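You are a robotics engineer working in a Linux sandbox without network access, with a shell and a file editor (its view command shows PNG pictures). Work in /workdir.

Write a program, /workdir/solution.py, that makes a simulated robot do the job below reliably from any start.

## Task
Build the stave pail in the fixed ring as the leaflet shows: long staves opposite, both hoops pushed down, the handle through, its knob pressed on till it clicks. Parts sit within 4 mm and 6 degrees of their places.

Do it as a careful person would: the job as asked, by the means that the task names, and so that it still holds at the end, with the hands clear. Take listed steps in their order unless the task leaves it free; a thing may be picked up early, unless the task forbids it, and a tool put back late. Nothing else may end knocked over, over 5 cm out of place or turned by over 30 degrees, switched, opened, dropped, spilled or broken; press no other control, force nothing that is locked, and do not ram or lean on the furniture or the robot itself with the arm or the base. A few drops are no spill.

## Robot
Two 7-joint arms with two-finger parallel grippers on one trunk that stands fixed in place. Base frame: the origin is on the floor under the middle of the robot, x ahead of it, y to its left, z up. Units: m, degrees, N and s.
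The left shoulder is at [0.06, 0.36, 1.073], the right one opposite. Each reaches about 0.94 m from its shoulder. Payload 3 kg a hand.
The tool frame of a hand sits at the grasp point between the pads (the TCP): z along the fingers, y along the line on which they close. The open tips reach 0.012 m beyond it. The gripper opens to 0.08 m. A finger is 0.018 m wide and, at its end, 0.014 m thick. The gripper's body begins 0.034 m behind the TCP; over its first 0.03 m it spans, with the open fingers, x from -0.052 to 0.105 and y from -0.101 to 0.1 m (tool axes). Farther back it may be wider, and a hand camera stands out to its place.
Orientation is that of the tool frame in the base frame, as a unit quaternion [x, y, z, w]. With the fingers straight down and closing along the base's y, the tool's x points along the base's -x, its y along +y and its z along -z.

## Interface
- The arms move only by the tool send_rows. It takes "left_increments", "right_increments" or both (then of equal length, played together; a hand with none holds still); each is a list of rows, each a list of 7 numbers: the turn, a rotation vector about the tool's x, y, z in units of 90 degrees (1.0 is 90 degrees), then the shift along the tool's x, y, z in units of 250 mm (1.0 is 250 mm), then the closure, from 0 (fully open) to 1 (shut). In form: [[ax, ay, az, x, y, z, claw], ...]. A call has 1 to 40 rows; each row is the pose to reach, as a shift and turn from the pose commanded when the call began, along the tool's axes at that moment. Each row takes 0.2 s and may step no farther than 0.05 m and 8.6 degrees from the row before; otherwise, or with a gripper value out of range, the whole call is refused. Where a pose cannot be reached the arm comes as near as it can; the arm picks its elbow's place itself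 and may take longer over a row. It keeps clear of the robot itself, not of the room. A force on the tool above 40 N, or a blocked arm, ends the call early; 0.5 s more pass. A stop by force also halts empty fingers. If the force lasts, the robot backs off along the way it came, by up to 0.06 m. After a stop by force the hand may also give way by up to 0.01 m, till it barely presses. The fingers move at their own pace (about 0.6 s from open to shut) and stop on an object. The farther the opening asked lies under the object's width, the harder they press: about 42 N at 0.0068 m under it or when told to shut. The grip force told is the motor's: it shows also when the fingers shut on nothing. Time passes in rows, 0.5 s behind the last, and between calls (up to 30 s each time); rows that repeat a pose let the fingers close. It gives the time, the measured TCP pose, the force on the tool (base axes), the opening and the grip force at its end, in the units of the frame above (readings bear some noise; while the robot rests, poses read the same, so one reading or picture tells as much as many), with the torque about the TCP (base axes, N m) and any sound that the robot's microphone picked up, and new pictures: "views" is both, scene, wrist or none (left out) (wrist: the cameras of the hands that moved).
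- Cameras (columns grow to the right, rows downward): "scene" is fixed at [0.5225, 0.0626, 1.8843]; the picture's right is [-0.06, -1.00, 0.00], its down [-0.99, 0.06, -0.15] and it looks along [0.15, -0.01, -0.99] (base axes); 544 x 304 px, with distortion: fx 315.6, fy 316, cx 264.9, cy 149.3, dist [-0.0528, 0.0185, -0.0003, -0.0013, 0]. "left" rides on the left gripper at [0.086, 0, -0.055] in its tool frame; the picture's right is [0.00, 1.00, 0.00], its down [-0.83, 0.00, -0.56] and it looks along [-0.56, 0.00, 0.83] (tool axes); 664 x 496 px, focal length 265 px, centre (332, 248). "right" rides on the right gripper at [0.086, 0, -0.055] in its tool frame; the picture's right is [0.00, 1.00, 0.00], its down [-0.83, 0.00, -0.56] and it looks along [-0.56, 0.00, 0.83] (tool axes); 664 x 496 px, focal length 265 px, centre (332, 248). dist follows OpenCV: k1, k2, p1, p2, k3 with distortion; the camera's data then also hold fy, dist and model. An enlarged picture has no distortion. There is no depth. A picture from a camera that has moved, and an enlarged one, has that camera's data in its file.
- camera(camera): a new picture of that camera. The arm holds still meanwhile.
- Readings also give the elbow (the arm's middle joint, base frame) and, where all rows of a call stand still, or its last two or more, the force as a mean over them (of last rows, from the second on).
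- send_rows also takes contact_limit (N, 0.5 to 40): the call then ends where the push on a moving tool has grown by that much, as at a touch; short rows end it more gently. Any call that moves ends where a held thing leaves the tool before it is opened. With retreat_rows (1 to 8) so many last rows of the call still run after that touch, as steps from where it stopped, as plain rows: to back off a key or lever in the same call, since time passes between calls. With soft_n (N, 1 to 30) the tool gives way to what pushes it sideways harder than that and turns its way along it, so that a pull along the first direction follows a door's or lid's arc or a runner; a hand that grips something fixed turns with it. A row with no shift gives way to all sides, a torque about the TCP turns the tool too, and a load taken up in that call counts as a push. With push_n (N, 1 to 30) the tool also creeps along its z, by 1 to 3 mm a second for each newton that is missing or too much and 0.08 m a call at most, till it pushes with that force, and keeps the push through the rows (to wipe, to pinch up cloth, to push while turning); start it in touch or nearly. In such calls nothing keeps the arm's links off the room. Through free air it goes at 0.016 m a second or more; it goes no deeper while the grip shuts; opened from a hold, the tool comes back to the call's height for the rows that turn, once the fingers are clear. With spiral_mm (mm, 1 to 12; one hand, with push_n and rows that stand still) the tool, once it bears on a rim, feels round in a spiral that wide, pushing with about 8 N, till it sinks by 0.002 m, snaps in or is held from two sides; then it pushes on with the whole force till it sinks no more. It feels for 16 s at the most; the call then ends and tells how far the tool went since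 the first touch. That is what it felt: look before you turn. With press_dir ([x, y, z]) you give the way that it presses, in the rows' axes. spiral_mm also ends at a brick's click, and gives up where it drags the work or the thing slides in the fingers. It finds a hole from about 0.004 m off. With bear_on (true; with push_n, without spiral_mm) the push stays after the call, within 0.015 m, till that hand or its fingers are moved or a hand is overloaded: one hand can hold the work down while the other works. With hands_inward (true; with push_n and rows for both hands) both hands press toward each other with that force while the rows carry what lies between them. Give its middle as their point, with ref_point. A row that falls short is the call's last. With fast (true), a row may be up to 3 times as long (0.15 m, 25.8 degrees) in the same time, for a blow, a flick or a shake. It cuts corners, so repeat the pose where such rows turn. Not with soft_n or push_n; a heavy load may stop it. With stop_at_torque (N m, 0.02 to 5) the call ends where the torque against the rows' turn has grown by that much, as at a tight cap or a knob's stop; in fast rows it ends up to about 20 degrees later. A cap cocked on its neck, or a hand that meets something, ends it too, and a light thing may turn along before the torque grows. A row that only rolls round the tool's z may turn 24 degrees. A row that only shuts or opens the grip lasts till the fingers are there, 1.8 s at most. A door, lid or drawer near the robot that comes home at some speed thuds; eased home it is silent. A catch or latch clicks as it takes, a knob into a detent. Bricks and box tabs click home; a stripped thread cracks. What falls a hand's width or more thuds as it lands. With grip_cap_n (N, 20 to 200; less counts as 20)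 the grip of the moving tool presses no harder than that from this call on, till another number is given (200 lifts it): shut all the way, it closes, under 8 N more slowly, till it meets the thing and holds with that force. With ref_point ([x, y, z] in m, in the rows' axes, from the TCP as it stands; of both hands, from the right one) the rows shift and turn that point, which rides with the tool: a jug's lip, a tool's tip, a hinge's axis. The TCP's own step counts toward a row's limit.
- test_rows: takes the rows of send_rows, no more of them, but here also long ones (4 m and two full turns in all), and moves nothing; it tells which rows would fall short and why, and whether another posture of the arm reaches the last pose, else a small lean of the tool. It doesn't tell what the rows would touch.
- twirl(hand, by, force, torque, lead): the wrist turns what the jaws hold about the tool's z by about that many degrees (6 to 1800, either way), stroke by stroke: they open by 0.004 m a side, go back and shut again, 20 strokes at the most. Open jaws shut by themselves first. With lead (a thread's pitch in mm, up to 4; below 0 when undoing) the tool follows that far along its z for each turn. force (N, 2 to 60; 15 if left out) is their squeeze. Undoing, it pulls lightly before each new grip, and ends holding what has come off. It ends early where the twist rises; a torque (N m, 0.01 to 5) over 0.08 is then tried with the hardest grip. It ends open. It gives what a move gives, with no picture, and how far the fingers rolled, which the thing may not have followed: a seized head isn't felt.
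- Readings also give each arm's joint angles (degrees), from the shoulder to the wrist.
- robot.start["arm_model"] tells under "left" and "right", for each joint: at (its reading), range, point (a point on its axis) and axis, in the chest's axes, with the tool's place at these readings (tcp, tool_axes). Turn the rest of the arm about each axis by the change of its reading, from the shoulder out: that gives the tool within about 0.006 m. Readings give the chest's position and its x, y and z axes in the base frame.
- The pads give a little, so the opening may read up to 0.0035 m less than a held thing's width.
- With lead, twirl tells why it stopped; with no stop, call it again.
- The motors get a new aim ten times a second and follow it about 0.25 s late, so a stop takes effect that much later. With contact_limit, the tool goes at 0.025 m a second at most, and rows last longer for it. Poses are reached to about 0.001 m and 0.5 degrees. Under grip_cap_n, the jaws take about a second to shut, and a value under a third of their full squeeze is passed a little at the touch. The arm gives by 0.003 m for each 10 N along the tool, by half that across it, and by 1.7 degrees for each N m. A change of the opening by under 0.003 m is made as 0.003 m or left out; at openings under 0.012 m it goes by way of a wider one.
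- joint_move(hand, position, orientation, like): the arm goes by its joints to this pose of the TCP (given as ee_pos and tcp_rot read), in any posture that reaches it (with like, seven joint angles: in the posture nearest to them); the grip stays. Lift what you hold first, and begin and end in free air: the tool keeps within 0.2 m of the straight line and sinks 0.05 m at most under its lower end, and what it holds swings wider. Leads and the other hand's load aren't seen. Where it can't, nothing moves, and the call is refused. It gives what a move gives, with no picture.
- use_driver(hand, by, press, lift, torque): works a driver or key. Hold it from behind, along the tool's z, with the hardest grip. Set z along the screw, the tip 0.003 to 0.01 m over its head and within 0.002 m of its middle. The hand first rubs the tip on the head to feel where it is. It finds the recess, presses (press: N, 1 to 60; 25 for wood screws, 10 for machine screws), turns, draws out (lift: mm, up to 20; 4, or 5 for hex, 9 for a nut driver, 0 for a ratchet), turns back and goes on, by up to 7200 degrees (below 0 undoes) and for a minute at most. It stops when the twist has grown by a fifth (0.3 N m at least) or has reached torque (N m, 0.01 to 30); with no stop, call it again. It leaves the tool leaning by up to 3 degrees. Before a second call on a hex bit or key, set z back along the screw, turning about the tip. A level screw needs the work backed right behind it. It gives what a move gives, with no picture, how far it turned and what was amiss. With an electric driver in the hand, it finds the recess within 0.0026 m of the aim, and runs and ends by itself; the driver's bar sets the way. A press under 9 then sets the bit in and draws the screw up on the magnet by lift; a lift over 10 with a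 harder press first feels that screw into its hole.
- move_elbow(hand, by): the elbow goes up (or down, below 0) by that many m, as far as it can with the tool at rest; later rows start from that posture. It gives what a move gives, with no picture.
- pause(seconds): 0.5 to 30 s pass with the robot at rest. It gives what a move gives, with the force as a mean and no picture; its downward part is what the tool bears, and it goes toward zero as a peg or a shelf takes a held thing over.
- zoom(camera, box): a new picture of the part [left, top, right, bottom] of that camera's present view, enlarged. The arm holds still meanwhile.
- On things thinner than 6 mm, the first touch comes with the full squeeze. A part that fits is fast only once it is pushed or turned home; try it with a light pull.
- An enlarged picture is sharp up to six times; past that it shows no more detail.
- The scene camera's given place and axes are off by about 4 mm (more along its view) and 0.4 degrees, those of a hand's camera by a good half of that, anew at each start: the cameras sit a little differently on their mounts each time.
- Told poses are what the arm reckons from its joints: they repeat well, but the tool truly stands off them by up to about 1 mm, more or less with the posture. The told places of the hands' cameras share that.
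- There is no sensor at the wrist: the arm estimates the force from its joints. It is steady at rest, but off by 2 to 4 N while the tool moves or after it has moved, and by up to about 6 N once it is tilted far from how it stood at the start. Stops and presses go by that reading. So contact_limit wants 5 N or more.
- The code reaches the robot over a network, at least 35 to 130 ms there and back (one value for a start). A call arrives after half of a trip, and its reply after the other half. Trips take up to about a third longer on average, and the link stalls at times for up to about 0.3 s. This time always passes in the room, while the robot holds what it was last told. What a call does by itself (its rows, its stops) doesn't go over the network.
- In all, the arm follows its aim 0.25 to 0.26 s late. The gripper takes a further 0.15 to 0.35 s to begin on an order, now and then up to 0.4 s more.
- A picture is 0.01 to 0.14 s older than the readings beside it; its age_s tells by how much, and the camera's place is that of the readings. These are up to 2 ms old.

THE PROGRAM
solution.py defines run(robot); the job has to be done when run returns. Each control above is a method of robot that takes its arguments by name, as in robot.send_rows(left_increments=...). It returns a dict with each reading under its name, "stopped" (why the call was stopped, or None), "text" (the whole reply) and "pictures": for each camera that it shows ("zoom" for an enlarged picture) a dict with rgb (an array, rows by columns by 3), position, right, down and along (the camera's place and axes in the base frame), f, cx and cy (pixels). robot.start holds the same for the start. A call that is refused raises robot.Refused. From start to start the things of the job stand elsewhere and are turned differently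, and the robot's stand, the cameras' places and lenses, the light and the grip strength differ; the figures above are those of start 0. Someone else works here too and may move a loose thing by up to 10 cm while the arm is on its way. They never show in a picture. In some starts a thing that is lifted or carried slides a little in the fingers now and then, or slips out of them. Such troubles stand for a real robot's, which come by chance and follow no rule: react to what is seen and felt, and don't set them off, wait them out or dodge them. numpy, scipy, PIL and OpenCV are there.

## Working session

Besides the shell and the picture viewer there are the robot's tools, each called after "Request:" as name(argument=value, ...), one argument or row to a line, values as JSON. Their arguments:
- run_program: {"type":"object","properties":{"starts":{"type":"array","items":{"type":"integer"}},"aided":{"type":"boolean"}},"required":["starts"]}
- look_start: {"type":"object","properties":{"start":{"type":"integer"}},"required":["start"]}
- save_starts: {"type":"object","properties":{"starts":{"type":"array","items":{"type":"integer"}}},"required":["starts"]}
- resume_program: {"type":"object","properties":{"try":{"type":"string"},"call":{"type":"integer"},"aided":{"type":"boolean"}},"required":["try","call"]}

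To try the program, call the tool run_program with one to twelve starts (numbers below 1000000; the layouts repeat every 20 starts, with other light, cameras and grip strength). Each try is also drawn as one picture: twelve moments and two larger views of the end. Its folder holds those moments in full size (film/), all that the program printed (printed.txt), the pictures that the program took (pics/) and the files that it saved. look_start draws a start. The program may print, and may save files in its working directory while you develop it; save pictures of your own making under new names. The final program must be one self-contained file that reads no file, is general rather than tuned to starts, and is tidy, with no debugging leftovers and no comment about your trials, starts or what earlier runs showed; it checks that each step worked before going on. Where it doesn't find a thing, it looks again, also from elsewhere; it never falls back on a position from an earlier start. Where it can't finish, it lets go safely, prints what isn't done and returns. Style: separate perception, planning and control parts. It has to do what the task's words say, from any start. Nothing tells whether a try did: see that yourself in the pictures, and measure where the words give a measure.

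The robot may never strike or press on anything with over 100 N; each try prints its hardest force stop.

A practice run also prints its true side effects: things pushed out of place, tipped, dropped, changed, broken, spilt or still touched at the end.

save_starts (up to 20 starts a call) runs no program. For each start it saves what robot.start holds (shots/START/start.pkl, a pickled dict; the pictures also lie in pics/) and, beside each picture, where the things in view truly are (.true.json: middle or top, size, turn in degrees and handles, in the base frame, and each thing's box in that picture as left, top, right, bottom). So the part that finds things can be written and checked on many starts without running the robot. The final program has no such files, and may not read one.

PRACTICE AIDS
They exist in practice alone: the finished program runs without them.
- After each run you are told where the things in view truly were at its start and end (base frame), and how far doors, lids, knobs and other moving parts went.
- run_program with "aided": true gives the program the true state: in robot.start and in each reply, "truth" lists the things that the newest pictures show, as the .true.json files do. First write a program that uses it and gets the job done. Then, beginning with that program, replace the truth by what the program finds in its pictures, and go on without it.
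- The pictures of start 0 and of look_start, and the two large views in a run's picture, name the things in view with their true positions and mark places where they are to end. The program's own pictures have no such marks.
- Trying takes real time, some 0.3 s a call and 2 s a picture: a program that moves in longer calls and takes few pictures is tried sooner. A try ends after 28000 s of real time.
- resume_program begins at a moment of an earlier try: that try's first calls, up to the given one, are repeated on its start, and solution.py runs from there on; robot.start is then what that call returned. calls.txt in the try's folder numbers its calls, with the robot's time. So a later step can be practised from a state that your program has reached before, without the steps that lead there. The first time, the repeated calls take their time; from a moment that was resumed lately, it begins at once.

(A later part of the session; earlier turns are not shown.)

```bash
cd /workdir; cat dev/src/71_stavework* dev/src/41_staves*
```

```text
# ======================================================================================
# The job: the staves
# ======================================================================================

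class StaveWork:
    """Brings the staves from the rack into the ring."""

    # The leaflet's order: the long ones, the far four, the near four.
    LONG_PLACES = (-90, 90)
    SHORT_PLACES = (-54, -18, 18, 54, 234, 126, 198, 162)
    MOST_LEAN = 3.5

    def __init__(self, shop):
        self.shop = shop
        self.places = {}
        self.handover = min(self.racked(SHORT_STAVE), key=lambda stave: self.distance(shop.left, stave)).pose

    @staticmethod
    def distance(arm, body):
        return np.linalg.norm(body.middle - arm.kinematics.shoulder)

    def racked(self, shape):
        return [stave for stave in self.shop.racked if stave.shape is shape]

    def run(self):
        for places, choose in ((self.LONG_PLACES, self.choose_long), (self.SHORT_PLACES, self.choose_short)):
            for degrees in places:
                arm = self.seat(self.shop.pail @ pose(axes=turn(Z, degrees)), choose)
                self.inspect(arm)

    def choose_long(self, place, seated):
        shop = self.shop
        stave = min(self.racked(LONG_STAVE), key=lambda body: body.middle[1])
        racked = Surroundings(all_but(shop.racked, stave), stave.pose)
        plans = {arm: plan_long_seating(arm.kinematics, stave.pose, place, racked, seated) for arm in shop.arms}
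        arm = min(plans, key=lambda arm: plans[arm].cost)
        return arm, stave, plans[arm]

    def choose_short(self, place, seated):
        """The right arm takes staves as they stand; the left reaches only the handover place."""
        shop = self.shop
        stave = min(self.racked(SHORT_STAVE), key=lambda body: self.distance(shop.right, body))
        plan = plan_short_seating(shop.right.kinematics, stave.pose, place, seated)
        if plan.cost < 3:
            return shop.right, stave, plan
        other_plan = plan_short_seating(shop.left.kinematics, self.handover, place, seated)
        if other_plan.cost > plan.cost:
            return shop.right, stave, plan
        return shop.left, self.hand_over(), other_plan

    def hand_over(self):
        """The stave at the handover place, after bringing one there if need be."""
        shop = self.shop
        for stave in self.racked(SHORT_STAVE):
            if np.linalg.norm(stave.middle - outward(self.handover, SHORT_STAVE.middle)) < 0.02:
                return stave
        stave = max(self.racked(SHORT_STAVE), key=lambda body: self.distance(shop.right, body))
        self.fetch(shop.right, stave, face_grip(1, depth=0.016))
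        return self.put_in_rack(shop.right, self.handover)

    def seat(self, place, choose):
        """Stands a stave at its place, taking it afresh if that fails. Returns the arm that did it."""
        shop = self.shop
        seated = Surroundings(shop.seated, place)
        for _ in range(ATTEMPTS):
            arm, stave, plan = choose(place, seated)
            self.fetch(arm, stave, plan.grip)
            try:
                self.lower(arm, lambda: plan_descent(shop.router(arm), arm.load, place, plan, seated))
            except Slipped:
                raise
            except Trouble as trouble:
                print(f"Seating a stave: {trouble}")
                self.put_in_rack(arm, stave.pose)
                continue
            self.let_go(arm, place, seated)
            stave.pose = place
            shop.seated.append(stave)
            self.places[stave] = place
            return arm
        raise Trouble("a stave could not be seated")

    # ---------------------------------------------------------------- out of the rack

    def fetch(self, arm, stave, grip):
        """Takes a stave out of the rack, again and again if it slips back."""
        self.shop.park(self.shop.other(arm))
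        for _ in range(ATTEMPTS):
            try:
                self.pick(arm, stave, grip)
                return
            except Trouble as trouble:
                print(f"Taking a stave: {trouble}")
                self.shop.put_back(arm, self.opening_for(stave.shape))
                self.shop.racked = [*all_but(self.shop.racked, stave), stave]
                self.look_for(arm, stave)
        raise Trouble("a stave could not be taken from the rack")

    @staticmethod
    def opening_for(shape):
        return EDGE_OPENING if shape is LONG_STAVE else FACE_OPENING

    def look_for(self, arm, stave):
        """Finds the stave again, anywhere along its row of the rack."""
        shop, views = self.shop, []
        around = np.concatenate([stave.cloud + reach * stave.pose[:3, 1] for reach in (-0.11, 0.11)])
        for view in shop.views_of(arm, stave.middle, 0.27, ((0.1, 0), (0.3, 0.4), (0.3, -0.4)), around):
            views.append(view)
            for reach in (0.015, 0.11):
                seen = refind_racked(views, stave.shape, stave.pose, shop.bodies(stave), reach)
                if seen and all(other.distance(seen.middle[None])[0] > 0.01 for other in all_but(shop.racked, stave)):
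                    stave.pose = slid_to(stave, seen)
                    return
        raise Trouble("the stave is no longer in the rack")

    def pick(self, arm, stave, grip):
        shop, opening = self.shop, self.opening_for(stave.shape)
        shop.travel(arm, shop.hover_over(arm, stave.pose @ grip, opening), opening)
        seen = refind_racked([arm.look(stave.cloud)], stave.shape, stave.pose, shop.bodies(stave), 0.012)
        if not seen:
            raise Trouble("it is not where it stood")
        stave.pose = slid_to(stave, seen)
        upright = stave.pose @ grip
        shop.close_in(arm, pose((seen.pose @ grip)[:3, 3], upright[:3, :3]), -upright[:3, 2])
        if abs(stance(seen, stave.pose)[0]) > 1.5:
            arm.move(upright, 0.004)
        shop.racked.remove(stave)
        shop.take(arm, stave, (0.038, 0.05) if stave.shape is LONG_STAVE else (0.007, 0.0125))

    def put_in_rack(self, arm, place):
        stave = Body(arm.load.shape, place)
        self.lower(arm, lambda: [leaning(place, 0, 0, (0.0005, 0, rise)) for rise in (0.06, 0.04, 0.002)])
        arm.grip(self.opening_for(stave.shape))
        arm.load = None
        self.shop.racked.append(stave)
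        self.shop.get_clear(arm)
        return stave

    # ---------------------------------------------------------------- into a groove

    def lower(self, arm, plan_way):
        """Brings the held stave down a way of poses, and feels its tongue into the groove.

        The way is planned once more over the place, as the stave may have slid in the fingers.
        """
        def tools(poses, out=0.0):
            return [arm.holding(shifted(stave, out * way[-1][:3, 0])) for stave in poses]

        self.shop.travel(arm, arm.holding(plan_way()[0]))
        self.shop.check_load(arm)
        way = plan_way()
        low = max(k for k, stave in enumerate(way) if stave[2, 3] > way[-1][2, 3] + 0.028)
        arm.follow(chained(arm.tool, tools(way[:low + 1]), 0.015))
        for out in (0, 0.0015, -0.0015, 0.003, -0.003):
            self.shop.check_load(arm)
            steps = tools(way[low:], out)
            arm.settle(steps[0])
            arm.feel(chained(arm.tool, steps[1:], 0.004))
            if arm.tool[2, 3] < steps[-1][2, 3] + 0.0025:
                return
            print(f"The stave stands {1000 * (arm.tool[2, 3] - steps[-1][2, 3]):.0f} mm high; trying again")
            arm.move(steps[0], 0.008)
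        arm.follow(chained(arm.tool, tools(way[low::-1]), 0.015))
        raise Trouble("its tongue does not find the groove")

    def let_go(self, arm, place, seated):
        stave, arm.load = arm.held(), None
        if stave.shape is LONG_STAVE:
            arm.grip(EDGE_OPENING)
        elif stance(stave, place)[0] > -3:
            arm.grip(LET_GO_OPENING)
        else:
            _, upright = plan_nudge(arm.kinematics, stave, place, arm.tool[:3, :3], seated)
            arm.grip(LET_GO_OPENING)
            arm.follow(line(arm.tool, upright, 0.003, 2) + [upright], NUDGE_OPENING)
        arm.move(backed(arm.tool, 0.025), 0.008)

    # ---------------------------------------------------------------- standing straight

    def inspect(self, arm):
        """Sees that all seated staves stand in the groove, and sets upright those that lean."""
        for _ in range(ATTEMPTS):
            self.measure(arm)
            stave = max(self.places, key=lambda body: abs(stance(body, self.places[body])[0]))
            if abs(stance(stave, self.places[stave])[0]) < self.MOST_LEAN:
                return
            print("A stave leans; setting it upright")
            arm = self.straighten(stave)
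        raise Trouble("a stave does not stay upright")

    def measure(self, arm):
        shop, views = self.shop, []
        around = np.concatenate([body.cloud for body in shop.base + shop.seated])
        for view in shop.views_of(arm, outward(shop.pail, 0.09 * Z), 0.27, ((0.3, 0), (0.5, 0.5), (0.5, -0.5)), around):
            views.append(view)
            seen = {stave: refind_seated(views, stave, place, shop.bodies(stave))
                    for stave, place in self.places.items()}
            if all(seen[stave] and stance(seen[stave], place)[2][2] < 0.004 for stave, place in self.places.items()):
                for stave in seen:
                    stave.pose = seen[stave].pose
                return
        raise Trouble("a stave does not stand in the groove")

    def straighten(self, stave):
        shop, place = self.shop, self.places[stave]
        seated = Surroundings(all_but(shop.seated, stave), place)
        plans = [(*plan_nudge(arm.kinematics, stave, place, (place @ face_grip(side, slant))[:3, :3], seated), arm)
                 for arm, side, slant in itertools.product(shop.arms, (-1, 1), (-15, 15))]
        _, upright, arm = min(plans, key=lambda plan: plan[0])
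        height = 2 * stave.shape.middle[2] - 0.007
        way = outward(stave.pose, [mid_wall(height), 0, height]) - outward(upright, FINGERTIP * Z)
        astride = shifted(upright, dot(way, place[:3, 0]) * place[:3, 0])
        shop.park(shop.other(arm))
        shop.travel(arm, shop.hover_over(arm, astride, NUDGE_OPENING), NUDGE_OPENING)
        shop.close_in(arm, astride, -astride[:3, 2])
        arm.follow(line(arm.tool, upright, 0.003) + [upright])
        arm.move(backed(arm.tool, 0.025), 0.008)
        return arm


# ======================================================================================
# Planning: grips on the staves, and their ways into the ring
# ======================================================================================

GROOVE_AIM = 0.0008
FACE_OPENING, EDGE_OPENING, LET_GO_OPENING, NUDGE_OPENING = 0.028, 0.072, 0.018, 0.024


def mid_wall(height):
    return (inner_radius(height) + outer_radius(height)) / 2


def face_grip(side, slant=0.0, offset=0.0, depth=0.012):
    """The tool in a short stave's frame, with the pads on its faces and the tips so deep."""
    height = SHORT_HEIGHT - depth + FINGERTIP
    return pose([mid_wall(height), offset, height], frame(turn(STAVE_OUT, slant) @ -STAVE_UP, side * STAVE_OUT))


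def edge_grip(side, slant):
    """The tool in a long stave's frame, with the pads on its edges beside the hole."""
    return pose([mid_wall(HOLE_HEIGHT) + 0.001, 0, HOLE_HEIGHT + 0.003],
                frame(turn(Y, slant) @ -STAVE_UP, side * Y))


def shortfall(values, wanted):
    return np.maximum(wanted - np.asarray(values), 0)


class Surroundings:
    """The bodies round a stave's place, for measuring the gaps to them point by point."""

    def __init__(self, bodies, place):
        middle = outward(place, SHORT_STAVE.middle)
        self.neighbours = [(body, body.cloud) for body in bodies
                           if np.linalg.norm((body.middle - middle)[:2]) < 0.06]
        cloud = np.concatenate([np.zeros((0, 3)), *(body.cloud for body in bodies)])
        self.tops = cloud[cloud[:, 2] > place[2, 3] + LEDGES[1]]

    def hand_gaps(self, tool, opening):
        return hand_distance(tool, opening, self.tops)

    def gaps(self, stave):
        own = stave.cloud
        return np.concatenate([[1.0], *(np.r_[body.distance(own), stave.distance(cloud)]
                                        for body, cloud in self.neighbours)])


@dataclass
class Seating:
    """A way to bring a stave home: the grip, and how the stave stands when it is let go."""
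    cost: float
    grip: np.ndarray
    lean: float = 0.0
    sway: float = 0.0
    rise: float = 0.002


def strain(kinematics, tool):
    """How far a pose is from being reached with ease, as a length."""
    return (shortfall(kinematics.spare(tool), 0.005)
            + 0.0003 * shortfall(kinematics.twist_room(tool), 3.0))


def plan_long_seating(kinematics, source, place, racked, seated):
    """The least slanted grip that reaches both the stave in the rack and its place."""
    def seating(side, slant):
        grip = edge_grip(side, slant)
        cost = 1e-4 * slant
        for end, surroundings in ((source, racked), (place, seated)):
            tools = np.array([shifted(end, rise * Z) @ grip for rise in (0, 0.06)])
            cost += (shortfall(kinematics.spare(tools), 0.012).sum() + 10 * strain(kinematics, tools).sum()
                     + 0.02 * shortfall(kinematics.ease(tools), 0).sum()
                     + shortfall(surroundings.hand_gaps(tools[0], EDGE_OPENING), 0.012).sum())
        return Seating(cost, grip)

    return min((seating(side, slant) for side in (-1, 1) for slant in range(0, 80, 2)),
               key=lambda option: option.cost)


def plan_short_seating(kinematics, source, place, seated):
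    """The grip, and the least lean at letting go, that keep the hand clear and within reach."""
    def unpack(side, values):
        lean, sway, slant, offset, rise, depth = values
        return Seating(0.0, face_grip(side, slant, offset / 1000, depth / 1000), lean, sway, rise / 1000)

    def faults(values, side):
        plan = unpack(side, values)
        stave = Body(SHORT_STAVE, leaning(place, plan.lean, plan.sway, (GROOVE_AIM, 0, plan.rise)))
        tool = stave.pose @ plan.grip
        return np.r_[500 * shortfall(seated.hand_gaps(tool, LET_GO_OPENING), 0.007),
                     1000 * shortfall(seated.gaps(stave), 0.0002),
                     10000 * strain(kinematics, tool),
                     10000 * strain(kinematics, shifted(source, 0.06 * Z) @ plan.grip),
                     (values - [0, 0, 0, 0, 3, 13]) * [0.35, 0.5, 0.07, 0.1, 0.2, 0.6]]

    options = []
    for side, lean, slant in itertools.product((-1, 1), (0, -8), (-15, 0, 15)):
        start = np.array([lean, 0, slant, 0, 6.0, 12.0])
        if np.linalg.norm(faults(start, side)) < 300:
            result = least_squares(faults, start, args=(side,), max_nfev=30, x_scale=[1, 1, 3, 3, 2, 2],
                                   bounds=([-12, -8, -30, -12, 3, 10], [5, 8, 30, 12, 9, 13]))
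            options.append(unpack(side, result.x))
            options[-1].cost = result.cost
    return min(options, key=lambda option: option.cost, default=Seating(math.inf, np.eye(4)))


def plan_descent(router, load, place, plan, seated):
    """The held stave's poses from free air down to where it is let go."""
    grip = inverse(load.pose)

    def stave_at(values, rise):
        out, aside, lean, sway = values
        return Body(load.shape, leaning(place, lean, sway, (out / 1000, aside / 1000, rise)))

    def faults(values, rise, below):
        stave = stave_at(values, rise)
        tool = stave.pose @ grip
        wanted = np.interp(rise, [0.012, 0.03, 0.06], [0.0002, 0.002, 0.005])
        in_groove = np.interp(rise, [0.016, 0.03], [20, 0.03])
        return np.r_[500 * shortfall(seated.hand_gaps(tool, LET_GO_OPENING), 0.007),
                     np.interp(rise, [0.01, 0.03], [1000, 400]) * shortfall(seated.gaps(stave), wanted),
                     10000 * strain(router.kinematics, tool),
                     (values - below) * [0.15, 0.15, 0.25, 0.25],
                     (values[:2] - [1000 * GROOVE_AIM, 0]) * in_groove, 0.05 * values[2:]]

    values, staves = np.array([1000 * GROOVE_AIM, 0, plan.lean, plan.sway]), []
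    for rise in np.r_[np.arange(plan.rise, 0.036, 0.008), np.arange(0.045, 0.26, 0.015)]:
        values = least_squares(faults, values, args=(rise, values), max_nfev=25, x_scale=[2, 2, 1, 1]).x
        stave = stave_at(values, rise)
        tool = stave.pose @ grip
        if (router.kinematics.spare(tool) < 0.002 or seated.gaps(stave).min() < -0.003
                or seated.hand_gaps(tool, LET_GO_OPENING).min(initial=1.0) < -0.001):
            break
        staves.append(stave.pose)
        if rise > 0.04 and router.relief.clears(shifted(tool, -0.003 * Z), router.cloud):
            return staves[::-1]
    raise Trouble("as it is held, there is no way down to the stave's place")


def plan_nudge(kinematics, stave, place, axes, seated):
    """The cost of the tool pose at which a fingertip has pushed a leaning stave upright, and that pose.

    The fingers straddle the stave's top, with the tool's axes near to the given ones.
    """
    way = -np.sign(stance(stave, place)[0])
    side = -way * np.sign(axes[:, 1] @ place[:3, 0])
    height = 2 * stave.shape.middle[2] - 0.007
    radius = inner_radius(height) - 0.002 if way > 0 else outer_radius(height) + 0.002

    def tool_at(values):
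        turned = rotation(np.radians(values[:3])) @ axes
        corners = np.array([[x, side * NUDGE_OPENING / 2, FINGERTIP] for x in (-0.009, 0.009)]) @ turned.T
        foremost = abs((corners[0] - corners[1]) @ place[:3, 0]) / 2
        return pose(outward(place, [radius - way * foremost, values[3] / 1000, height]) - corners.mean(axis=0),
                    turned)

    def faults(values):
        tool = tool_at(values)
        return 1000 * np.r_[0.4 * shortfall(seated.hand_gaps(tool, NUDGE_OPENING), 0.007),
                            10 * strain(kinematics, tool), values * [7e-5, 7e-5, 7e-5, 1e-4]]

    best = min((least_squares(faults, [0, 0, yaw, 0], max_nfev=25, bounds=([-23, -23, -26, -12], [23, 23, 26, 12]))
                for yaw in (-17, 0, 17)), key=lambda result: result.cost)
    return best.cost, tool_at(best.x)
```

```bash
cd /workdir; cat dev/src/30_views* dev/src/31_finding*
```

```text
# ======================================================================================
# Perception: laying shapes over the edges in pictures
# ======================================================================================

def camera_pose(picture):
    """The camera's told pose: x to the picture's right, y downward, z along the view."""
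    return pose(picture["position"], frame(picture["along"], np.array(picture["down"])))


def sampled(image, pixels):
    """The image's channels at (column, row) places of shape (n, m, 2); zero outside it."""
    pixels = np.asarray(pixels, np.float32)
    return np.concatenate([cv2.remap(image, part, None, cv2.INTER_LINEAR)
                           for part in np.array_split(pixels, len(pixels) // 30000 + 1)])


class View:
    """A picture with its camera's pose, and the fingers in front of the lens if there are any."""

    def __init__(self, picture, camera, fingers=None):
        rgb = np.ascontiguousarray(picture["rgb"], np.uint8)
        self.focal = np.array([picture["f"], picture.get("fy", picture["f"])])
        self.centre = np.array([picture["cx"], picture["cy"]]) - 0.5
        if np.any(picture.get("dist", 0)):
            matrix = np.vstack([np.column_stack([np.diag(self.focal), self.centre]), Z])
            rgb = cv2.undistort(rgb, matrix, np.array(picture["dist"]))
        self.size = np.array(rgb.shape[1::-1])
        self.pose, self.fingers = camera, fingers
        self.lab = cv2.cvtColor(rgb.astype(np.float32) / 255, cv2.COLOR_RGB2Lab)
        smooth = cv2.GaussianBlur(self.lab, (0, 0), 1.0)
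        self.slopes = [cv2.Sobel(smooth, -1, dx, 1 - dx, scale=1 / 8) for dx in (1, 0)]
        self._grains = {}

    def project(self, points):
        """The pixels of points, and the size of a pixel there."""
        local = inward(self.pose, points)
        depths = np.maximum(local[..., 2:], 0.01)
        return self.centre + self.focal * local[..., :2] / depths, depths[..., 0] / self.focal[0]

    def shows(self, points, others=()):
        """Which points lie in the picture with nothing in front of them."""
        pixels = self.project(points)[0]
        seen = np.all((pixels > 3) & (pixels < self.size - 4), axis=1)
        blockers = [(body, -2e-4) for body in others]
        if self.fingers:
            seen &= (inward(self.pose, points) @ [0, 1, -0.8]) < 0
            blockers.append((self.fingers, 0.001))
        eye = self.pose[:3, 3]
        for body, growth in blockers:
            ahead = body.middle - eye
            near = seen & (np.linalg.norm(np.cross(unit(points - eye), ahead), axis=1)
                           < body.shape.radius + 0.004)
            if near.any():
                seen[near] = ~body.shape.hides(inward(body.pose, eye),
                                               inward(body.pose, points[near]), growth)
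        return seen

    def edges_of(self, body, others=()):
        """The indices of the body's edge samples that should show here."""
        shape = body.shape
        rays = unit(inward(body.pose, self.pose[:3, 3]) - shape.points)
        facing = dot(shape.normals, rays[:, None]) > 0
        showing = (facing[:, 0] != facing[:, 1]) | (shape.sharp & facing.all(axis=1))
        indices = np.flatnonzero(showing & (np.abs(dot(rays, shape.tangents)) < 0.97))
        return indices[self.shows(outward(body.pose, shape.points[indices]), [body, *others])]

    def normals_of(self, body, indices):
        """The pixels of edge samples, the directions across the edges, and the pixel size."""
        points = outward(body.pose, body.shape.points[indices])
        pixels, scales = self.project(points)
        ahead = self.project(points + 1e-4 * body.shape.tangents[indices] @ body.pose[:3, :3].T)[0]
        return pixels, unit(ahead - pixels)[:, ::-1] * [1, -1], scales

    def tint(self):
        """The colours with their brightness taken out."""
        return cv2.GaussianBlur(self.lab[..., 1:] / (self.lab[..., :1] + 16), (0, 0), 0.7)

    def foreground(self, table_tint):
        """From 0 where the picture has the table's colour to 1 where it has another."""
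        along = self.tint() @ unit(table_tint).astype(np.float32) / np.linalg.norm(table_tint)
        return np.clip(0.6 - along, 0, 1).astype(np.float32)

    def grain(self, blur):
        """How clearly the edges run one way, as a vector at twice their angle."""
        level = round(math.log2(blur) * 2)
        if level not in self._grains:
            across, down = self.slopes
            xx, yy, xy = dot(across, across), dot(down, down), dot(across, down)
            grain = np.dstack([xx - yy, 2 * xy]) / (xx + yy + 2.5 ** 2)[..., None]
            self._grains[level] = cv2.GaussianBlur(grain, (0, 0), 2 ** (level / 2))
        return self._grains[level]

    def match(self, body, others, reach):
        """For the body's showing edge samples, the picture's likeliest edge within reach."""
        indices = self.edges_of(body, others)
        if not len(indices):
            return Matches(self, *(np.zeros(s) for s in ((0, 3), (0, 2), (0, 2), 0, 0, 0)))
        pixels, normals, scales = self.normals_of(body, indices)
        reaches = np.maximum(reach / scales, 1.5)[:, None]
        offsets = span(reaches.max() + 1, 0.5)
        places = pixels[:, None] + offsets[:, None] * normals[:, None]
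        across, down = (sampled(slope, places) for slope in self.slopes)
        nx, ny = normals.T[..., None, None]
        strengths = (np.linalg.norm(across * nx + down * ny, axis=2)
                     - 0.7 * np.linalg.norm(down * nx - across * ny, axis=2))
        before, middle, after = strengths[:, :-2], strengths[:, 1:-1], strengths[:, 2:]
        offsets = offsets[1:-1]
        peaks = (middle >= before) & (middle > after) & (middle > 0.5) & (np.abs(offsets) <= reaches)
        merits = peaks * np.sqrt(np.maximum(middle, 0)) * np.exp(-(offsets / reaches) ** 2)
        best = np.arange(len(indices)), merits.argmax(axis=1)
        bend = np.minimum(before[best] - 2 * middle[best] + after[best], -1e-6)
        found = offsets[best[1]] + np.clip(0.25 * (before[best] - after[best]) / bend, -0.25, 0.25)
        weights = peaks[best] * middle[best] ** 2 / (middle[best] ** 2 + 1.5 ** 2)
        return Matches(self, body.shape.points[indices], pixels + found[:, None] * normals,
                       normals, scales, weights, body.shape.votes[indices])


@dataclass
class Matches:
    """Points of a shape, with the edges in a view that they should lie on."""
    view: View
    points: np.ndarray
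    pixels: np.ndarray
    normals: np.ndarray
    scales: np.ndarray
    weights: np.ndarray
    votes: np.ndarray

    def misses(self, body_pose):
        """How far the points lie beside their edges, in metres, with the shape at that pose."""
        pixels = self.view.project(outward(body_pose, self.points))[0]
        return dot(pixels - self.pixels, self.normals) * self.scales


def search(views, body, shifts, step, others=(), samples=90):
    """How well the edges in the views bear the body out, for each shift of it: -1 to 1."""
    total, count = np.zeros(len(shifts)), 0
    centred = Body(body.shape, shifted(body.pose, shifts.mean(axis=0)))
    for view in views:
        indices = view.edges_of(centred, others)
        indices = indices[::len(indices) // samples + 1]
        if len(indices) < 8:
            continue
        _, normals, scales = view.normals_of(centred, indices)
        doubled = np.column_stack([normals[:, 0] ** 2 - normals[:, 1] ** 2, 2 * normals.prod(axis=1)])
        grain = view.grain(max(0.4 * step / scales.mean(), 0.5))
        points = outward(body.pose, body.shape.points[indices])
        votes = body.shape.votes[indices] / body.shape.votes.mean()
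        total += dot(sampled(grain, view.project(points + shifts[:, None])[0]), doubled) @ votes
        count += votes.sum()
    return total / max(count, 0.3 * samples)


def align(pairs_at, slack, others, reach):
    """The parameters that lay bodies best over their views.

    pairs_at(parameters) lists (view, body) pairs. The parameters are expected to be zero,
    give or take their slack.
    """
    slack = np.asarray(slack, float)
    free = np.diag(slack)[:, slack > 0]
    state = np.zeros(free.shape[1])
    for width in np.maximum(reach * np.array([1, 1, 0.6, 0.4, 0.25, 0.15]), 0.0007):
        matches = [view.match(body, others, width) for view, body in pairs_at(free @ state)]
        weights = np.concatenate([m.weights * m.votes for m in matches])
        noise = np.maximum(np.concatenate([m.scales for m in matches]) * 0.6, 0.3 * width)

        def misses(trial):
            return np.concatenate([m.misses(body.pose) for m, (_, body)
                                   in zip(matches, pairs_at(free @ trial))]) / noise

        errors = misses(state)
        slopes = np.array([misses(state + 0.01 * d) - errors for d in np.eye(len(state))]) / 0.01
        step = np.zeros(len(state))
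        for _ in range(4):
            trust = 0.6 * weights / (1 + (errors + step @ slopes) ** 2)
            step = -np.linalg.solve((slopes * trust) @ slopes.T + np.eye(len(state)),
                                    slopes @ (trust * errors) + state)
        state += step
    return free @ state


def fit(views, body, slack, others=(), pivot=None, reach=0.003):
    """The body where the views show it. The slack is in its own axes, in metres and degrees."""
    pivot = body.shape.middle if pivot is None else pivot

    def moved(change):
        return Body(body.shape, twisted(body.pose, change, pivot))

    return moved(align(lambda change: [(view, moved(change)) for view in views],
                       np.r_[slack[:3], np.radians(slack[3:])], others, reach))


def support(views, body, others=()):
    """The share of the body's showing edges that the views bear out."""
    matches = [view.match(body, others, 0.0007) for view in views]
    return sum(m.weights @ m.votes for m in matches) / max(sum(m.votes.sum() for m in matches), 20)


# ======================================================================================
# Perception: finding the parts
# ======================================================================================

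WORK_AREA = np.array([(0.5, -0.5), (1.1, 0.7)])
TABLE_HEIGHTS = np.arange(0.64, 0.86, 0.015)
MAP_CELL = 0.002
LEAST_SUPPORT, GOOD_SUPPORT = 0.35, 0.75


def work_area_points(height):
    low, high = WORK_AREA
    xs, ys = (np.arange(a, b, MAP_CELL) for a, b in zip(low, high))
    return grid(xs, ys, [height]).reshape(len(xs), len(ys), 3)


def measure_table_tint(view):
    """The colour that most of the work area has."""
    points = work_area_points(TABLE_HEIGHTS.mean())[::8, ::8].reshape(-1, 3)
    tints = sampled(view.tint(), view.project(points[view.shows(points)])[0][None])[0]
    neighbours = (np.linalg.norm(tints[:, None] - tints[::10], axis=2) < 0.08).sum(axis=0)
    return np.median(tints[np.linalg.norm(tints - tints[::10][neighbours.argmax()], axis=1) < 0.15], axis=0)


def footprints(view, table_tint, variants, count=3, known=()):
    """The places where one of the variants would cover the table as the view shows it covered.

    The variants are bodies with their middles over the origin. The best comes first, and what
    lies in or behind known bodies is left out.
    """
    foreground, maps, found = view.foreground(table_tint), {}, []
    for body in variants:
        height = round(body.middle[2], 3)
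        if height not in maps:
            points = work_area_points(height)
            maps[height] = points, sampled(foreground - 0.3, view.project(points)[0])
        points, cover = maps[height]
        steps = span(body.shape.radius + 0.014, MAP_CELL)
        distances = body.distance(grid(steps, steps, [height])).reshape(len(steps), -1)
        inside, around = distances < 0.0008, (distances > 0.004) & (distances < 0.012)
        scores = cv2.filter2D(cover, -1, (inside / inside.sum() - around / around.sum()).astype(np.float32),
                              borderType=cv2.BORDER_CONSTANT)
        peaks = (scores == cv2.dilate(scores, np.ones((11, 11)))) & (scores > 0.12)
        found += [(score, Body(body.shape, shifted(body.pose, point * [1, 1, 0])))
                  for score, point in zip(scores[peaks], points[peaks])]
    best = []
    for _, body in sorted(found, key=lambda item: -item[0]):
        if (all(np.linalg.norm((body.middle - other.middle)[:2]) > 0.03 for other in best)
                and view.shows(body.middle[None], known)[0]):
            best.append(body)
            if len(best) == count:
                break
    return best


def centred(shape, axes, height, over=(0, 0)):
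    """The shape, so turned, with its middle at that height over a place."""
    return Body(shape, pose(np.r_[over[:2], height] - axes @ shape.middle, axes))


def best_fit(views, variants, shifts, step, slack, others=(), pivot=None, tries=2):
    """The best supported body among the shifted variants, fitted, and its support."""
    rough = []
    for body in variants:
        scores = search(views, body, shifts, step, others)
        rough.append((scores.max(), Body(body.shape, shifted(body.pose, shifts[scores.argmax()]))))
    fitted = [fit(views, body, slack, others, pivot, reach=1.2 * step)
              for _, body in sorted(rough, key=lambda item: -item[0])[:tries]]
    return max(((body, support(views, body, others)) for body in fitted), key=lambda item: item[1])


def level_shifts(reach, step):
    return grid(span(reach, step), span(reach, step), [0])


def upright_pail(matrix):
    """The pail's frame, turned by whole staves so that its x points most nearly ahead."""
    return pose(matrix[:3, 3], turn(Z, wrapped(azimuth(matrix[:3, 0]), period=STAVE_SPAN)))


def find_pail(view, table_tint):
    """The pail's frame from one wide view, or None."""
    discs = [centred(RING_DISC, np.eye(3), height - RING_FOOT) for height in TABLE_HEIGHTS]
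    for disc in footprints(view, table_tint, discs):
        ray = unit(disc.middle - view.pose[:3, 3])
        shifts = (level_shifts(0.009, 0.003)[:, None] + span(0.04, 0.008)[:, None] * ray).reshape(-1, 3)
        turned = [Body(BOTTOM, disc.pose @ pose(axes=turn(Z, yaw))) for yaw in np.arange(0, STAVE_SPAN, 4)]
        bottom, _ = best_fit([view], turned, shifts, 0.003, [0.01, 0.01, 0.02, 0, 0, 3], tries=4)
        ring = Body(RING, bottom.pose)
        if support([view], bottom, [ring]) > 0.5 and support([view], ring, [bottom]) > 0.35:
            return upright_pail(bottom.pose)
    return None


def calibrate(views, pail):
    """The pail's frame and the camera's correction, from views of the bottom from all round."""
    def pairs_at(change):
        correction, frame_now = twisted(np.eye(4), change[6:12]), twisted(pail, change[:6])
        return [(view, Body(BOTTOM, view.pose @ inverse(view.pose @ correction) @ shifted(frame_now, own)))
                for view, own in zip(views, change[12:].reshape(-1, 3))]

    slack = ([0.008] * 3 + [0, 0, 0.04] + [0.002, 0.002, 0.004] + [0.005] * 3 + [0.0004] * 3 * len(views))
    change = align(pairs_at, slack, [Body(RING, pail)], 0.008)
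    if np.median([support([view], body, [Body(RING, body.pose)]) for view, body in pairs_at(change)]) < 0.6:
        raise Trouble("the views of the bottom do not agree")
    return twisted(pail, change[:6]), twisted(np.eye(4), change[6:12])


def find_rack(view, table_tint, table_height):
    """The rack from one wide view, or None."""
    boxes = [centred(RACK, turn(Z, yaw), table_height + RACK_HEIGHT / 2) for yaw in range(-45, 45, 5)]
    return next(iter(footprints(view, table_tint, boxes, count=1)), None)


def find_racked_staves(views, rack):
    """The ten staves, which all face one way, as views from above show them."""
    tiles = level_shifts(0.12, 0.06) + rack.pose[:3, 3] * [1, 1, 0]
    shifts = level_shifts(0.03, 0.002)
    places = (tiles[:, None] + shifts).reshape(-1, 3)

    def peaks(shape, yaw, count, others):
        stave = centred(shape, turn(Z, yaw), rack.pose[2, 3] + RACK_FLOOR + shape.middle[2])
        all_but_the_tops = Body(RACK, shifted(rack.pose, (2 * shape.middle[2] - 0.07) * Z))
        scores = np.concatenate([search(views, stave, tile + shifts, 0.002, [all_but_the_tops, *others], 60)
                                 for tile in tiles])
        found, total = list(others), 0.0
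        while len(found) < len(others) + count:
            for other in found:
                scores[np.linalg.norm((places - other.middle)[:, :2], axis=1) < 0.04] = -1
            found.append(Body(shape, shifted(stave.pose, places[scores.argmax()])))
            total += scores.max()
        return total, yaw, found

    _, yaw, shorts = max((peaks(SHORT_STAVE, azimuth(rack.pose[:3, 0]) + way, STAVE_COUNT - 2, [])
                          for way in (0, 90, 180, 270)), key=lambda option: option[0])
    staves = peaks(LONG_STAVE, yaw, 2, shorts)[2]
    for stave in staves:
        others = [rack, *all_but(staves, stave)]
        stave.pose = fit(views, stave, [0.003, 0.003, 0.0003, 0, 0, 2], others).pose
        if support(views, stave, others) < LEAST_SUPPORT:
            raise Trouble("the staves in the rack cannot all be made out")
    return staves


def leaning(place, lean, sway=0.0, shift=(0, 0, 0)):
    """A stave's pose, leaning outward and swaying sideways about its foot by so many degrees."""
    return twisted(place, np.r_[shift, np.radians([sway, lean, 0])], FOOT)


def stance(stave, place):
    """The stave's lean and sway in degrees, and the shift of its foot, as against a place."""
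    relative = inverse(place) @ stave.pose
    up = relative[:3, 2]
    return (math.degrees(math.atan2(up[0], up[2])), math.degrees(math.atan2(-up[1], up[2])),
            outward(relative, FOOT) - FOOT)


def slid_to(stave, seen):
    """The upright stave's pose, moved along its row in the rack to where it was seen."""
    return shifted(stave.pose, stance(seen, stave.pose)[2][1] * stave.pose[:3, 1])


def refind_racked(views, shape, place, others, reach):
    """A stave within reach of its place in the rack, where it may slide and lean; or None."""
    variants = [Body(shape, leaning(place, lean)) for lean in np.arange(-14, 12, 1.0)]
    shifts = span(reach, 0.002)[:, None] * place[:3, 1]
    stave, share = best_fit(views, variants, shifts, 0.002, [0.0007, 0.003, 0.0005, 0.3, 2, 2], others, FOOT)
    return stave if share > LEAST_SUPPORT else None


def refind_seated(views, stave, place, others):
    """A stave at its place in the ring, even if it leans or stands high; or None."""
    variants = [Body(stave.shape, leaning(place, lean, sway))
                for lean in np.arange(-18, 18.1, 1.0) for sway in (-2, 0, 2)]
    shifts = grid([0], span(0.004, 0.002), [0, 0.004, 0.008, 0.012, 0.016]) @ place[:3, :3].T
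    slack = [0.001, 0.002, 0.001, 0.7, 2, 1.5]
    expected = fit(views, stave, slack, others, FOOT)
    share = support(views, expected, others)
    if share < GOOD_SUPPORT:
        other, other_share = best_fit(views, variants, shifts, 0.002, slack, others, FOOT, 4)
        if other_share > share + 0.05:
            expected, share = other, other_share
    return expected if share > LEAST_SUPPORT else None


def refind_held(views, tool, load, others):
    """The held body's pose in the tool frame, after it may have slid between the pads; or None."""
    def slid(change):
        return Body(load.shape, twisted(tool, change) @ load.pose)

    def refined(start):
        slack = np.r_[0.002, 0.0005, 0.003, np.radians([1, 2, 1.5])]
        body = slid(start + align(lambda change: [(view, slid(start + change)) for view in views],
                                  slack, others, 0.003))
        return support(views, body, others), body

    shifts = grid(span(0.008, 0.002), span(0.002, 0.001), span(0.012, 0.002))
    rough = []
    for swing in np.radians(span(12, 1.5)):
        scores = search(views, slid(np.r_[0, 0, 0, 0, swing, 0]), shifts @ tool[:3, :3].T, 0.002, others)
        rough.append((scores.max(), np.r_[shifts[scores.argmax()], 0, swing, 0]))
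    share, body = refined(np.zeros(6))
    for _, start in sorted(rough, key=lambda item: -item[0])[:3]:
        other_share, other_body = refined(start)
        if other_share > share + 0.04:
            share, body = other_share, other_body
    return Body(load.shape, inverse(tool) @ body.pose) if share > LEAST_SUPPORT else None


def resting_poses(shape, table_height):
    """The ways in which a loose part may rest on the table, each with its middle over the origin."""
    def on_its_side(step, heights):
        return [centred(shape, frame(way, np.cross(way, Z)), table_height + height)
                for way in (turn(Z, yaw) @ X for yaw in range(0, 360, step)) for height in heights]

    if shape is HANDLE:
        return on_its_side(5, (0.009, REST_HEIGHT))
    upright = [centred(shape, np.eye(3), table_height + shape.middle[2])]
    return upright + on_its_side(20, (HEAD_RADIUS,)) if shape is KNOB else upright


def refind_resting(views, variants, near, reach, others):
    """The variant that rests within reach of a place, fitted; or None."""
    rough = []
    for variant in variants:
        body = centred(variant.shape, variant.pose[:3, :3], variant.middle[2], near)
        shifts = level_shifts(reach, 0.002)
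        scores = search(views, body, shifts, 0.003, others)
        rough.append((scores.max(), Body(body.shape, shifted(body.pose, shifts[scores.argmax()]))))
    fitted = []
    for _, body in sorted(rough, key=lambda item: -item[0])[:5]:
        upward = np.abs(body.pose[2, :3])
        slack = np.r_[0.003 - 0.002 * upward, 1.0 + 5.0 * upward] * [1, 1, 1, 1, 1, 0]
        body = fit(views, body, slack, others, reach=0.004)
        fitted.append((support(views, body, others), body))
    share, body = max(fitted, key=lambda item: item[0])
    return body if share > LEAST_SUPPORT + 0.1 else None


def clutter(view, table_tint):
    """A function that tells how much of the table is covered at the given points, from 0 to 1."""
    foreground = view.foreground(table_tint)
    return lambda points: sampled(foreground, view.project(points)[0][None]).mean()


def refind_hoop(views, shape, pail, others):
    """A hoop round the pail, even if it has stuck on its way down; or None."""
    seat = hoop_seat(shape, pail)
    tilts = [np.eye(3)] + [turn(turn(Z, yaw) @ X, tilt) for tilt in (3, 6, 10) for yaw in range(0, 360, 30)]
    variants = [Body(shape, seat @ pose(axes=tilt)) for tilt in tilts]
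    shifts = grid([0], [0], np.arange(0, LONG_HEIGHT - shape.ledge, 0.002))
    slack = [0.0015, 0.0015, 0.002, 2, 2, 0]
    seated = fit(views, Body(shape, seat), slack, others)
    share = support(views, seated, others)
    hoop, other_share = best_fit(views, variants, shifts, 0.002, slack, others, tries=4)
    if other_share < share + 0.08:
        hoop, other_share = seated, share
    return hoop if other_share > LEAST_SUPPORT else None


def register(view, landmarks, others):
    """Shifts the view's camera so that it sees the landmarks where they are known to stand.

    Returns that shift.
    """
    def pairs_at(shift):
        return [(view, Body(body.shape, shifted(body.pose, shift))) for body in landmarks]

    shift = align(pairs_at, [0.001] * 3, others, 0.004)
    view.pose = shifted(view.pose, -shift)
    return shift
```

```bash
cd /workdir; cat dev/dbg.py dev/e2.py dev/b.sh; sed -n 100,118p runs/028_start1/calls.txt | cut -c1-260
```

```text
import pickle,sys,time as _time
np.set_printoptions(precision=1,suppress=True,linewidth=200)
LOG=[]; CALLS=[0]; QUIET=open('dbg.txt','w'); G=globals()
def say(*a): _print('[%d]'%CALLS[0],*a,file=QUIET,flush=True)
_print=print
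def print(*a): _print(*a); say('PRINT',*a)
class Spy:
    def __init__(s,r): s._r=r; s.start=r.start; s.Refused=r.Refused; s.truth=r.start.get('truth'); s.pic=None; s.last=None
    def __getattr__(s,n):
        f=getattr(s._r,n)
        def g(**kw):
            CALLS[0]+=1; r=f(**kw)
            if r.get('pictures'): s.truth=r.get('truth'); s.pic=list(r['pictures'].values())[0]
            if 'time' in r: s.last=r
            for l in r['text'].split('\n'):
                if 'heard' in l or 'out of reach' in l: say('   ',l[:150])
            if r.get('stopped'): say('    STOP',r['stopped'][:70],r['left_wrist_force'],r['right_wrist_force'])
            if 'left_increments' in kw and 'right_increments' in kw: say('   both',r['left_ee_pos'],r['right_ee_pos'],r['left_wrist_force'],r['right_wrist_force'])
            return r
        return g
def nm(shape): return next((k for k,v in G.items() if v is shape),None)
def near(truth,body):
    key={'SHO':'short','LON':'long','BRO':'broad','NAR':'narrow','HAN':'pail handle','KNO':'knob'}[nm(body.shape)[:3]]
    truth=[t for t in truth or [] if key in t['name']]
    if not truth: return ''
    t=min(truth,key=lambda t:np.linalg.norm(np.array(t['centre'])-body.middle))
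    return 'vs truth %s tilt %s/%.1f'%((body.middle-t['centre']+OFF)*1e3,t['tilt'],angle(body.pose[:3,2],Z))
OFF=np.zeros(3)
def pack(x):
    if isinstance(x,list): return [pack(y) for y in x]
    if isinstance(x,Body): return (nm(x.shape),x.pose)
    return nm(x) if isinstance(x,Shape) else x
def spy(robot):
    R=Spy(robot); look=Arm.look
    def look2(s,around=None):
        v=look(s,around); pic=dict(R.pic); pic['rgb']=cv2.imencode('.jpg',np.ascontiguousarray(pic['rgb'],np.uint8),[1,97])[1]
        v.rec=dict(pic=pic,cam=v.pose,tool=s.tool,width=s.width,truth=R.truth,call=CALLS[0],arm=s.name); return v
    Arm.look=look2
    def wrap(name,show):
        f=G[name]
        def g(views,*a):
            a0=[pack(x) for x in a]; r=f(views,*a); t=[x for v in views for x in v.rec.get('truth') or []]
            for v in views: v.rec['cam']=v.pose
            LOG.append(dict(fn=name,views=[v.rec for v in views],args=a0,out=r and r.pose))
            out='NONE' if r is None else show(r,views,t,*a)
            if out: say(name[7:],out)
            return r
        G[name]=g
    def st(r,views,t,shape,place,others,*a):
        l,s,f=stance(r,place); return 'lean %.1f sway %.1f foot %s sup %.2f %s'%(l,s,f*1e3,support(views,r,others),near(t,r))
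    def se(r,views,t,stave,place,others):
        l,s,f=stance(r,place); sup=support(views,r,others)
        if abs(l)>1.5 or abs(s)>1.5 or np.abs(f).max()>.002 or sup<.6: return '%.0f '%azimuth(place[:3,0])+st(r,views,t,0,place,others)
    def hd(r,views,t,tool,load,others):
        b=Body(r.shape,tool@r.pose); d=r.pose@inverse(load.pose)
        return '%s shift %s turn %s sup %.2f %s'%(nm(r.shape)[:3],d[:3,3]*1e3,np.degrees(Rotation.from_matrix(d[:3,:3]).as_rotvec()),support(views,b,others),near(t,b))
    def ot(r,views,t,*a): return '%s %s sup %.2f %s'%(nm(r.shape),r.middle*1e3,support(views,r,a[-1]),near(t,r))
    wrap('refind_racked',st); wrap('refind_seated',se); wrap('refind_held',hd); wrap('refind_resting',ot); wrap('refind_hoop',ot)
    reg=G['register']
    def reg2(v,l,o): r=reg(v,l,o); say('register',v.rec['arm'],r*1e3,'sup',['%.2f'%support([v],b,o) for b in l]); return r
    G['register']=reg2
    return R
def dump(): pickle.dump(LOG,open('log.pkl','wb'))
def save(shop,tag):
    S=dict(call=CALLS[0],arms=[(a.bias,a.correction,a.mount,a.kinematics.__dict__,pack(a.load),a.source,a.opening,a.focal,a.centre,a.picture_size) for a in shop.arms],
      tint=shop.tint,pail=shop.pail,rack=shop.rack.pose,floor=shop.floor,last={k:v for k,v in shop.robot.last.items() if k!='pictures'},**{k:pack(getattr(shop,k)) for k in ('racked','seated','fitted')})
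    pickle.dump(S,open('state_%s.pkl'%tag,'wb')); say('STATE',tag)
def restore(R,path):
    S=pickle.load(open(path,'rb')); B=lambda x: x and Body(G[x[0]],x[1]); shop=Workshop.__new__(Workshop); shop.robot=R; arms=[]; CALLS[0]=S['call']; R.last=S['last']
    for name,t in zip(('left','right'),S['arms']):
        a=Arm.__new__(Arm); a.robot,a.name=R,name; a.kinematics=Kinematics.__new__(Kinematics)
        a.bias,a.correction,a.mount,a.kinematics.__dict__,l,a.source,a.opening,a.focal,a.centre,a.picture_size=t; a.load=B(l); a.read(S['last']); arms.append(a)
    shop.left,shop.right=shop.arms=tuple(arms); shop.tint,shop.floor,shop.rack=S['tint'],S['floor'],Body(RACK,S['rack']); shop.set_pail(S['pail']); shop.keep_out=np.zeros((0,3))
    for k in ('racked','seated','fitted'): setattr(shop,k,[B(x) for x in S[k]])
    OFF[:]=np.array([.81,.1,.755])-shop.pail[:3,3]
    return shop
def report(R,tag,C=np.array([.81,.1])):
    out=[]
    for t in R.truth or []:
        c=np.array(t['centre']); d=c[:2]-C
        if np.linalg.norm(d)<.13 and t['name']!='pail bottom':
            if 'stave' in t['name']: out.append('%s%.0f r%.0f z%.0f t%d'%(t['name'][0],np.degrees(np.arctan2(d[1],d[0])),np.linalg.norm(d)*1e3,t['foot_top_z'][0]*1e3-755,t['tilt']))
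            else: out.append('%s %s t%d'%(t['name'],t['centre'],t['tilt']))
    say(tag,' | '.join(out))
def job(robot,first=0,path=None,last=9):
    R=spy(robot); t=_time.time(); shop=restore(R,path) if path else Workshop(R); H=[]
    seat,insp=StaveWork.seat,StaveWork.inspect
    def seat2(s,place,choose): say('=== seat',round(azimuth(place[:3,0]))); return seat(s,place,choose)
    def insp2(s,arm): insp(s,arm); report(R,'   ->')
    StaveWork.seat,StaveWork.inspect=seat2,insp2
    def survey(): shop.survey(); OFF[:]=np.array([.81,.1,.755])-shop.pail[:3,3]; say('survey',shop.pail[:3,3]*1e3,shop.right.bias*1e3)
    def handle(): H.append(HandleWork(shop)); H[0].put_through()
    def knob(): (H or [HandleWork(shop)])[0].fit_knob(); [shop.park(a) for a in shop.arms]
    steps=[survey,lambda:StaveWork(shop).run(),lambda:HoopWork(shop,BROAD_HOOP).run(),lambda:HoopWork(shop,NARROW_HOOP).run(),handle,knob]
    try:
        for k in range(first,min(last+1,len(steps))): say('######## step',k); steps[k](); report(R,'   =>'); save(shop,str(k))
    finally: dump(); _print('real',round(_time.time()-t))
def run(robot):
    s=robot.start; print({k:s[k] for k in s if k.startswith('right') and 'elbow' not in k})
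    r=robot.camera(camera='right'); print([t for t in r['truth'] if t['name'] in('long stave','pail bottom')])
#!/bin/bash
cd /workdir; cat dev/src/[0-8]*.py dev/dbg.py "$@" > solution.py; python3 -c "import solution" && python3 -m pyflakes solution.py 2>/dev/null | head
100 136.2 s send_rows
101 137.1 s send_rows
102 138.0 s send_rows
103 139.0 s send_rows
104 139.0 s zoom
105 140.3 s send_rows
106 140.3 s zoom
107 141.5 s send_rows
108 142.4 s send_rows
109 143.4 s send_rows
110 146.3 s send_rows
111 147.9 s send_rows
112 149.2 s send_rows
113 150.0 s send_rows
114 153.9 s send_rows
115 154.9 s send_rows
116 155.8 s send_rows
117 156.8 s send_rows
118 156.8 s zoom
```

```bash
cd /workdir; cp dev/e2.py solution.py; cat runs/028_start1/dbg.txt | tail -20; ls runs/028_start1 runs/028_start1/film | head -40
```

```text
[0] ######## step 0
[88] survey [809.8  99.6 755. ] [ 0.8 -0.8  1.6]
[88]    => 
[88] STATE 0
[88] ######## step 1
[88] === seat -90
[94] racked lean -0.5 sway 0.1 foot [-0.6  0.1  0.3] sup 0.76 vs truth [1.1 0.1 0.4] tilt 0/0.5
[99] held LON shift [-0.5  0.3  0.8] turn [ 0.2 -0.1  0.3] sup 0.78 vs truth [1.8 0.4 0. ] tilt 0/0.1
[104] held LON shift [-1.4  0.6  0.4] turn [ 0.1 -0.   0.3] sup 0.85 vs truth [0.1 1.6 0.6] tilt 1/0.2
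[106] held LON shift [-0.2  0.1  0.1] turn [0.3 0.1 0.1] sup 0.79 vs truth [-0.1  1.4  0. ] tilt 0/0.3
[118] seated NONE
[123] seated NONE
[129] seated NONE
runs/028_start1:
calls.txt
dbg.txt
film
film.png
log.pkl
pics
printed.txt
solution.py
state_0.pkl

runs/028_start1/film:
00_0s.png
01_11s.png
02_29s.png
03_41s.png
04_55s.png
05_72s.png
06_83s.png
07_99s.png
08_112s.png
09_126s.png
10_154s.png
11_174s.png
```

Request:
resume_program(
  try="028_start1",
  call=111,
  aided=true,
)

```text
start 1: the program ran to its end; ended at 148 s after 1 calls; force stops 0; side effects: none; picture: runs/030_start1/film.png
truly, at the start (base frame, m): long stave middle [0.854, -0.263, 0.843], turned -180.0 degrees; short stave middle [0.785, -0.18, 0.81], turned -180.0 degrees; short stave middle [0.785, -0.097, 0.81], turned -180.0 degrees; short stave middle [0.717, -0.263, 0.81], turned -180.0 degrees; short stave middle [0.717, -0.18, 0.81], turned -180.0 degrees; long stave middle [0.854, -0.097, 0.843], turned -180.0 degrees; short stave middle [0.717, -0.097, 0.81], turned -180.0 degrees; short stave middle [0.649, -0.263, 0.81], turned -180.0 degrees; short stave middle [0.649, -0.18, 0.81], turned -180.0 degrees; short stave middle [0.649, -0.097, 0.81], turned -180.0 degrees; broad hoop middle [0.87, 0.335, 0.749], turned -90.0 degrees; narrow hoop middle [0.688, 0.414, 0.746], turned -86.0 degrees; pail handle middle [0.644, 0.134, 0.758], turned 0.0 degrees; handle knob middle [0.671, 0.014, 0.75], turned -19.0 degrees; pail bottom middle [0.81, 0.1, 0.761], turned -90.0 degrees
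truly, at the end (base frame, m): long stave middle [0.81, 0.119, 0.782], turned -90.0 degrees; short stave middle [0.785, -0.18, 0.81], turned -180.0 degrees; short stave middle [0.785, -0.097, 0.81], turned -180.0 degrees; short stave middle [0.717, -0.263, 0.81], turned -180.0 degrees; short stave middle [0.717, -0.18, 0.81], turned -180.0 degrees; long stave middle [0.854, -0.097, 0.843], turned -180.0 degrees; short stave middle [0.717, -0.097, 0.81], turned -180.0 degrees; short stave middle [0.649, -0.263, 0.81], turned -180.0 degrees; short stave middle [0.649, -0.18, 0.81], turned -180.0 degrees; short stave middle [0.649, -0.097, 0.81], turned -180.0 degrees; broad hoop middle [0.87, 0.335, 0.749], turned -90.0 degrees; narrow hoop middle [0.688, 0.414, 0.746], turned -86.0 degrees; pail handle middle [0.644, 0.134, 0.758], turned 0.0 degrees; handle knob middle [0.671, 0.014, 0.75], turned -19.0 degrees; pail bottom middle [0.81, 0.102, 0.761], turned -90.0 degrees; leaflet middle [1.095, 0.192, 0.873], turned -84.0 degrees
{'right_ee_pos': [0.81, 0.032, 0.9229], 'right_tcp_rot': [0.677, -0.672, -0.214, -0.212], 'right_wrist_force': [0.2, 0.4, 1.3], 'right_mean force': [0.04, 0.5, 1.19], 'right_torque': [-0.21, -0.02, -0.02], 'right_gripper_width': 0.0722, 'right_grasp_force': 0.0, 'right_joint angles': [7.3, 70.7, 36.2, 42.2, -0.5, 59.9, -72.8], "right joints allow a turn about the tool's z of": [200.0, -140.0]}
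[{'name': 'long stave', 'centre': [0.81, 0.12, 0.779], 'size': [0.024, 0.051, 0.19], 'yaw': -90.0, 'tilt': 84, 'foot_top_z': [0.757, 0.802]}, {'name': 'long stave', 'centre': [0.854, -0.097, 0.843], 'size': [0.024, 0.051, 0.19], 'yaw': -180.0, 'tilt': 0, 'foot_top_z': [0.748, 0.938]}, {'name': 'pail bottom', 'centre': [0.81, 0.102, 0.761], 'size': [0.15, 0.158, 0.012], 'yaw': -90.0, 'tilt': 0, 'foot_top_z': [0.755, 0.767]}]
```

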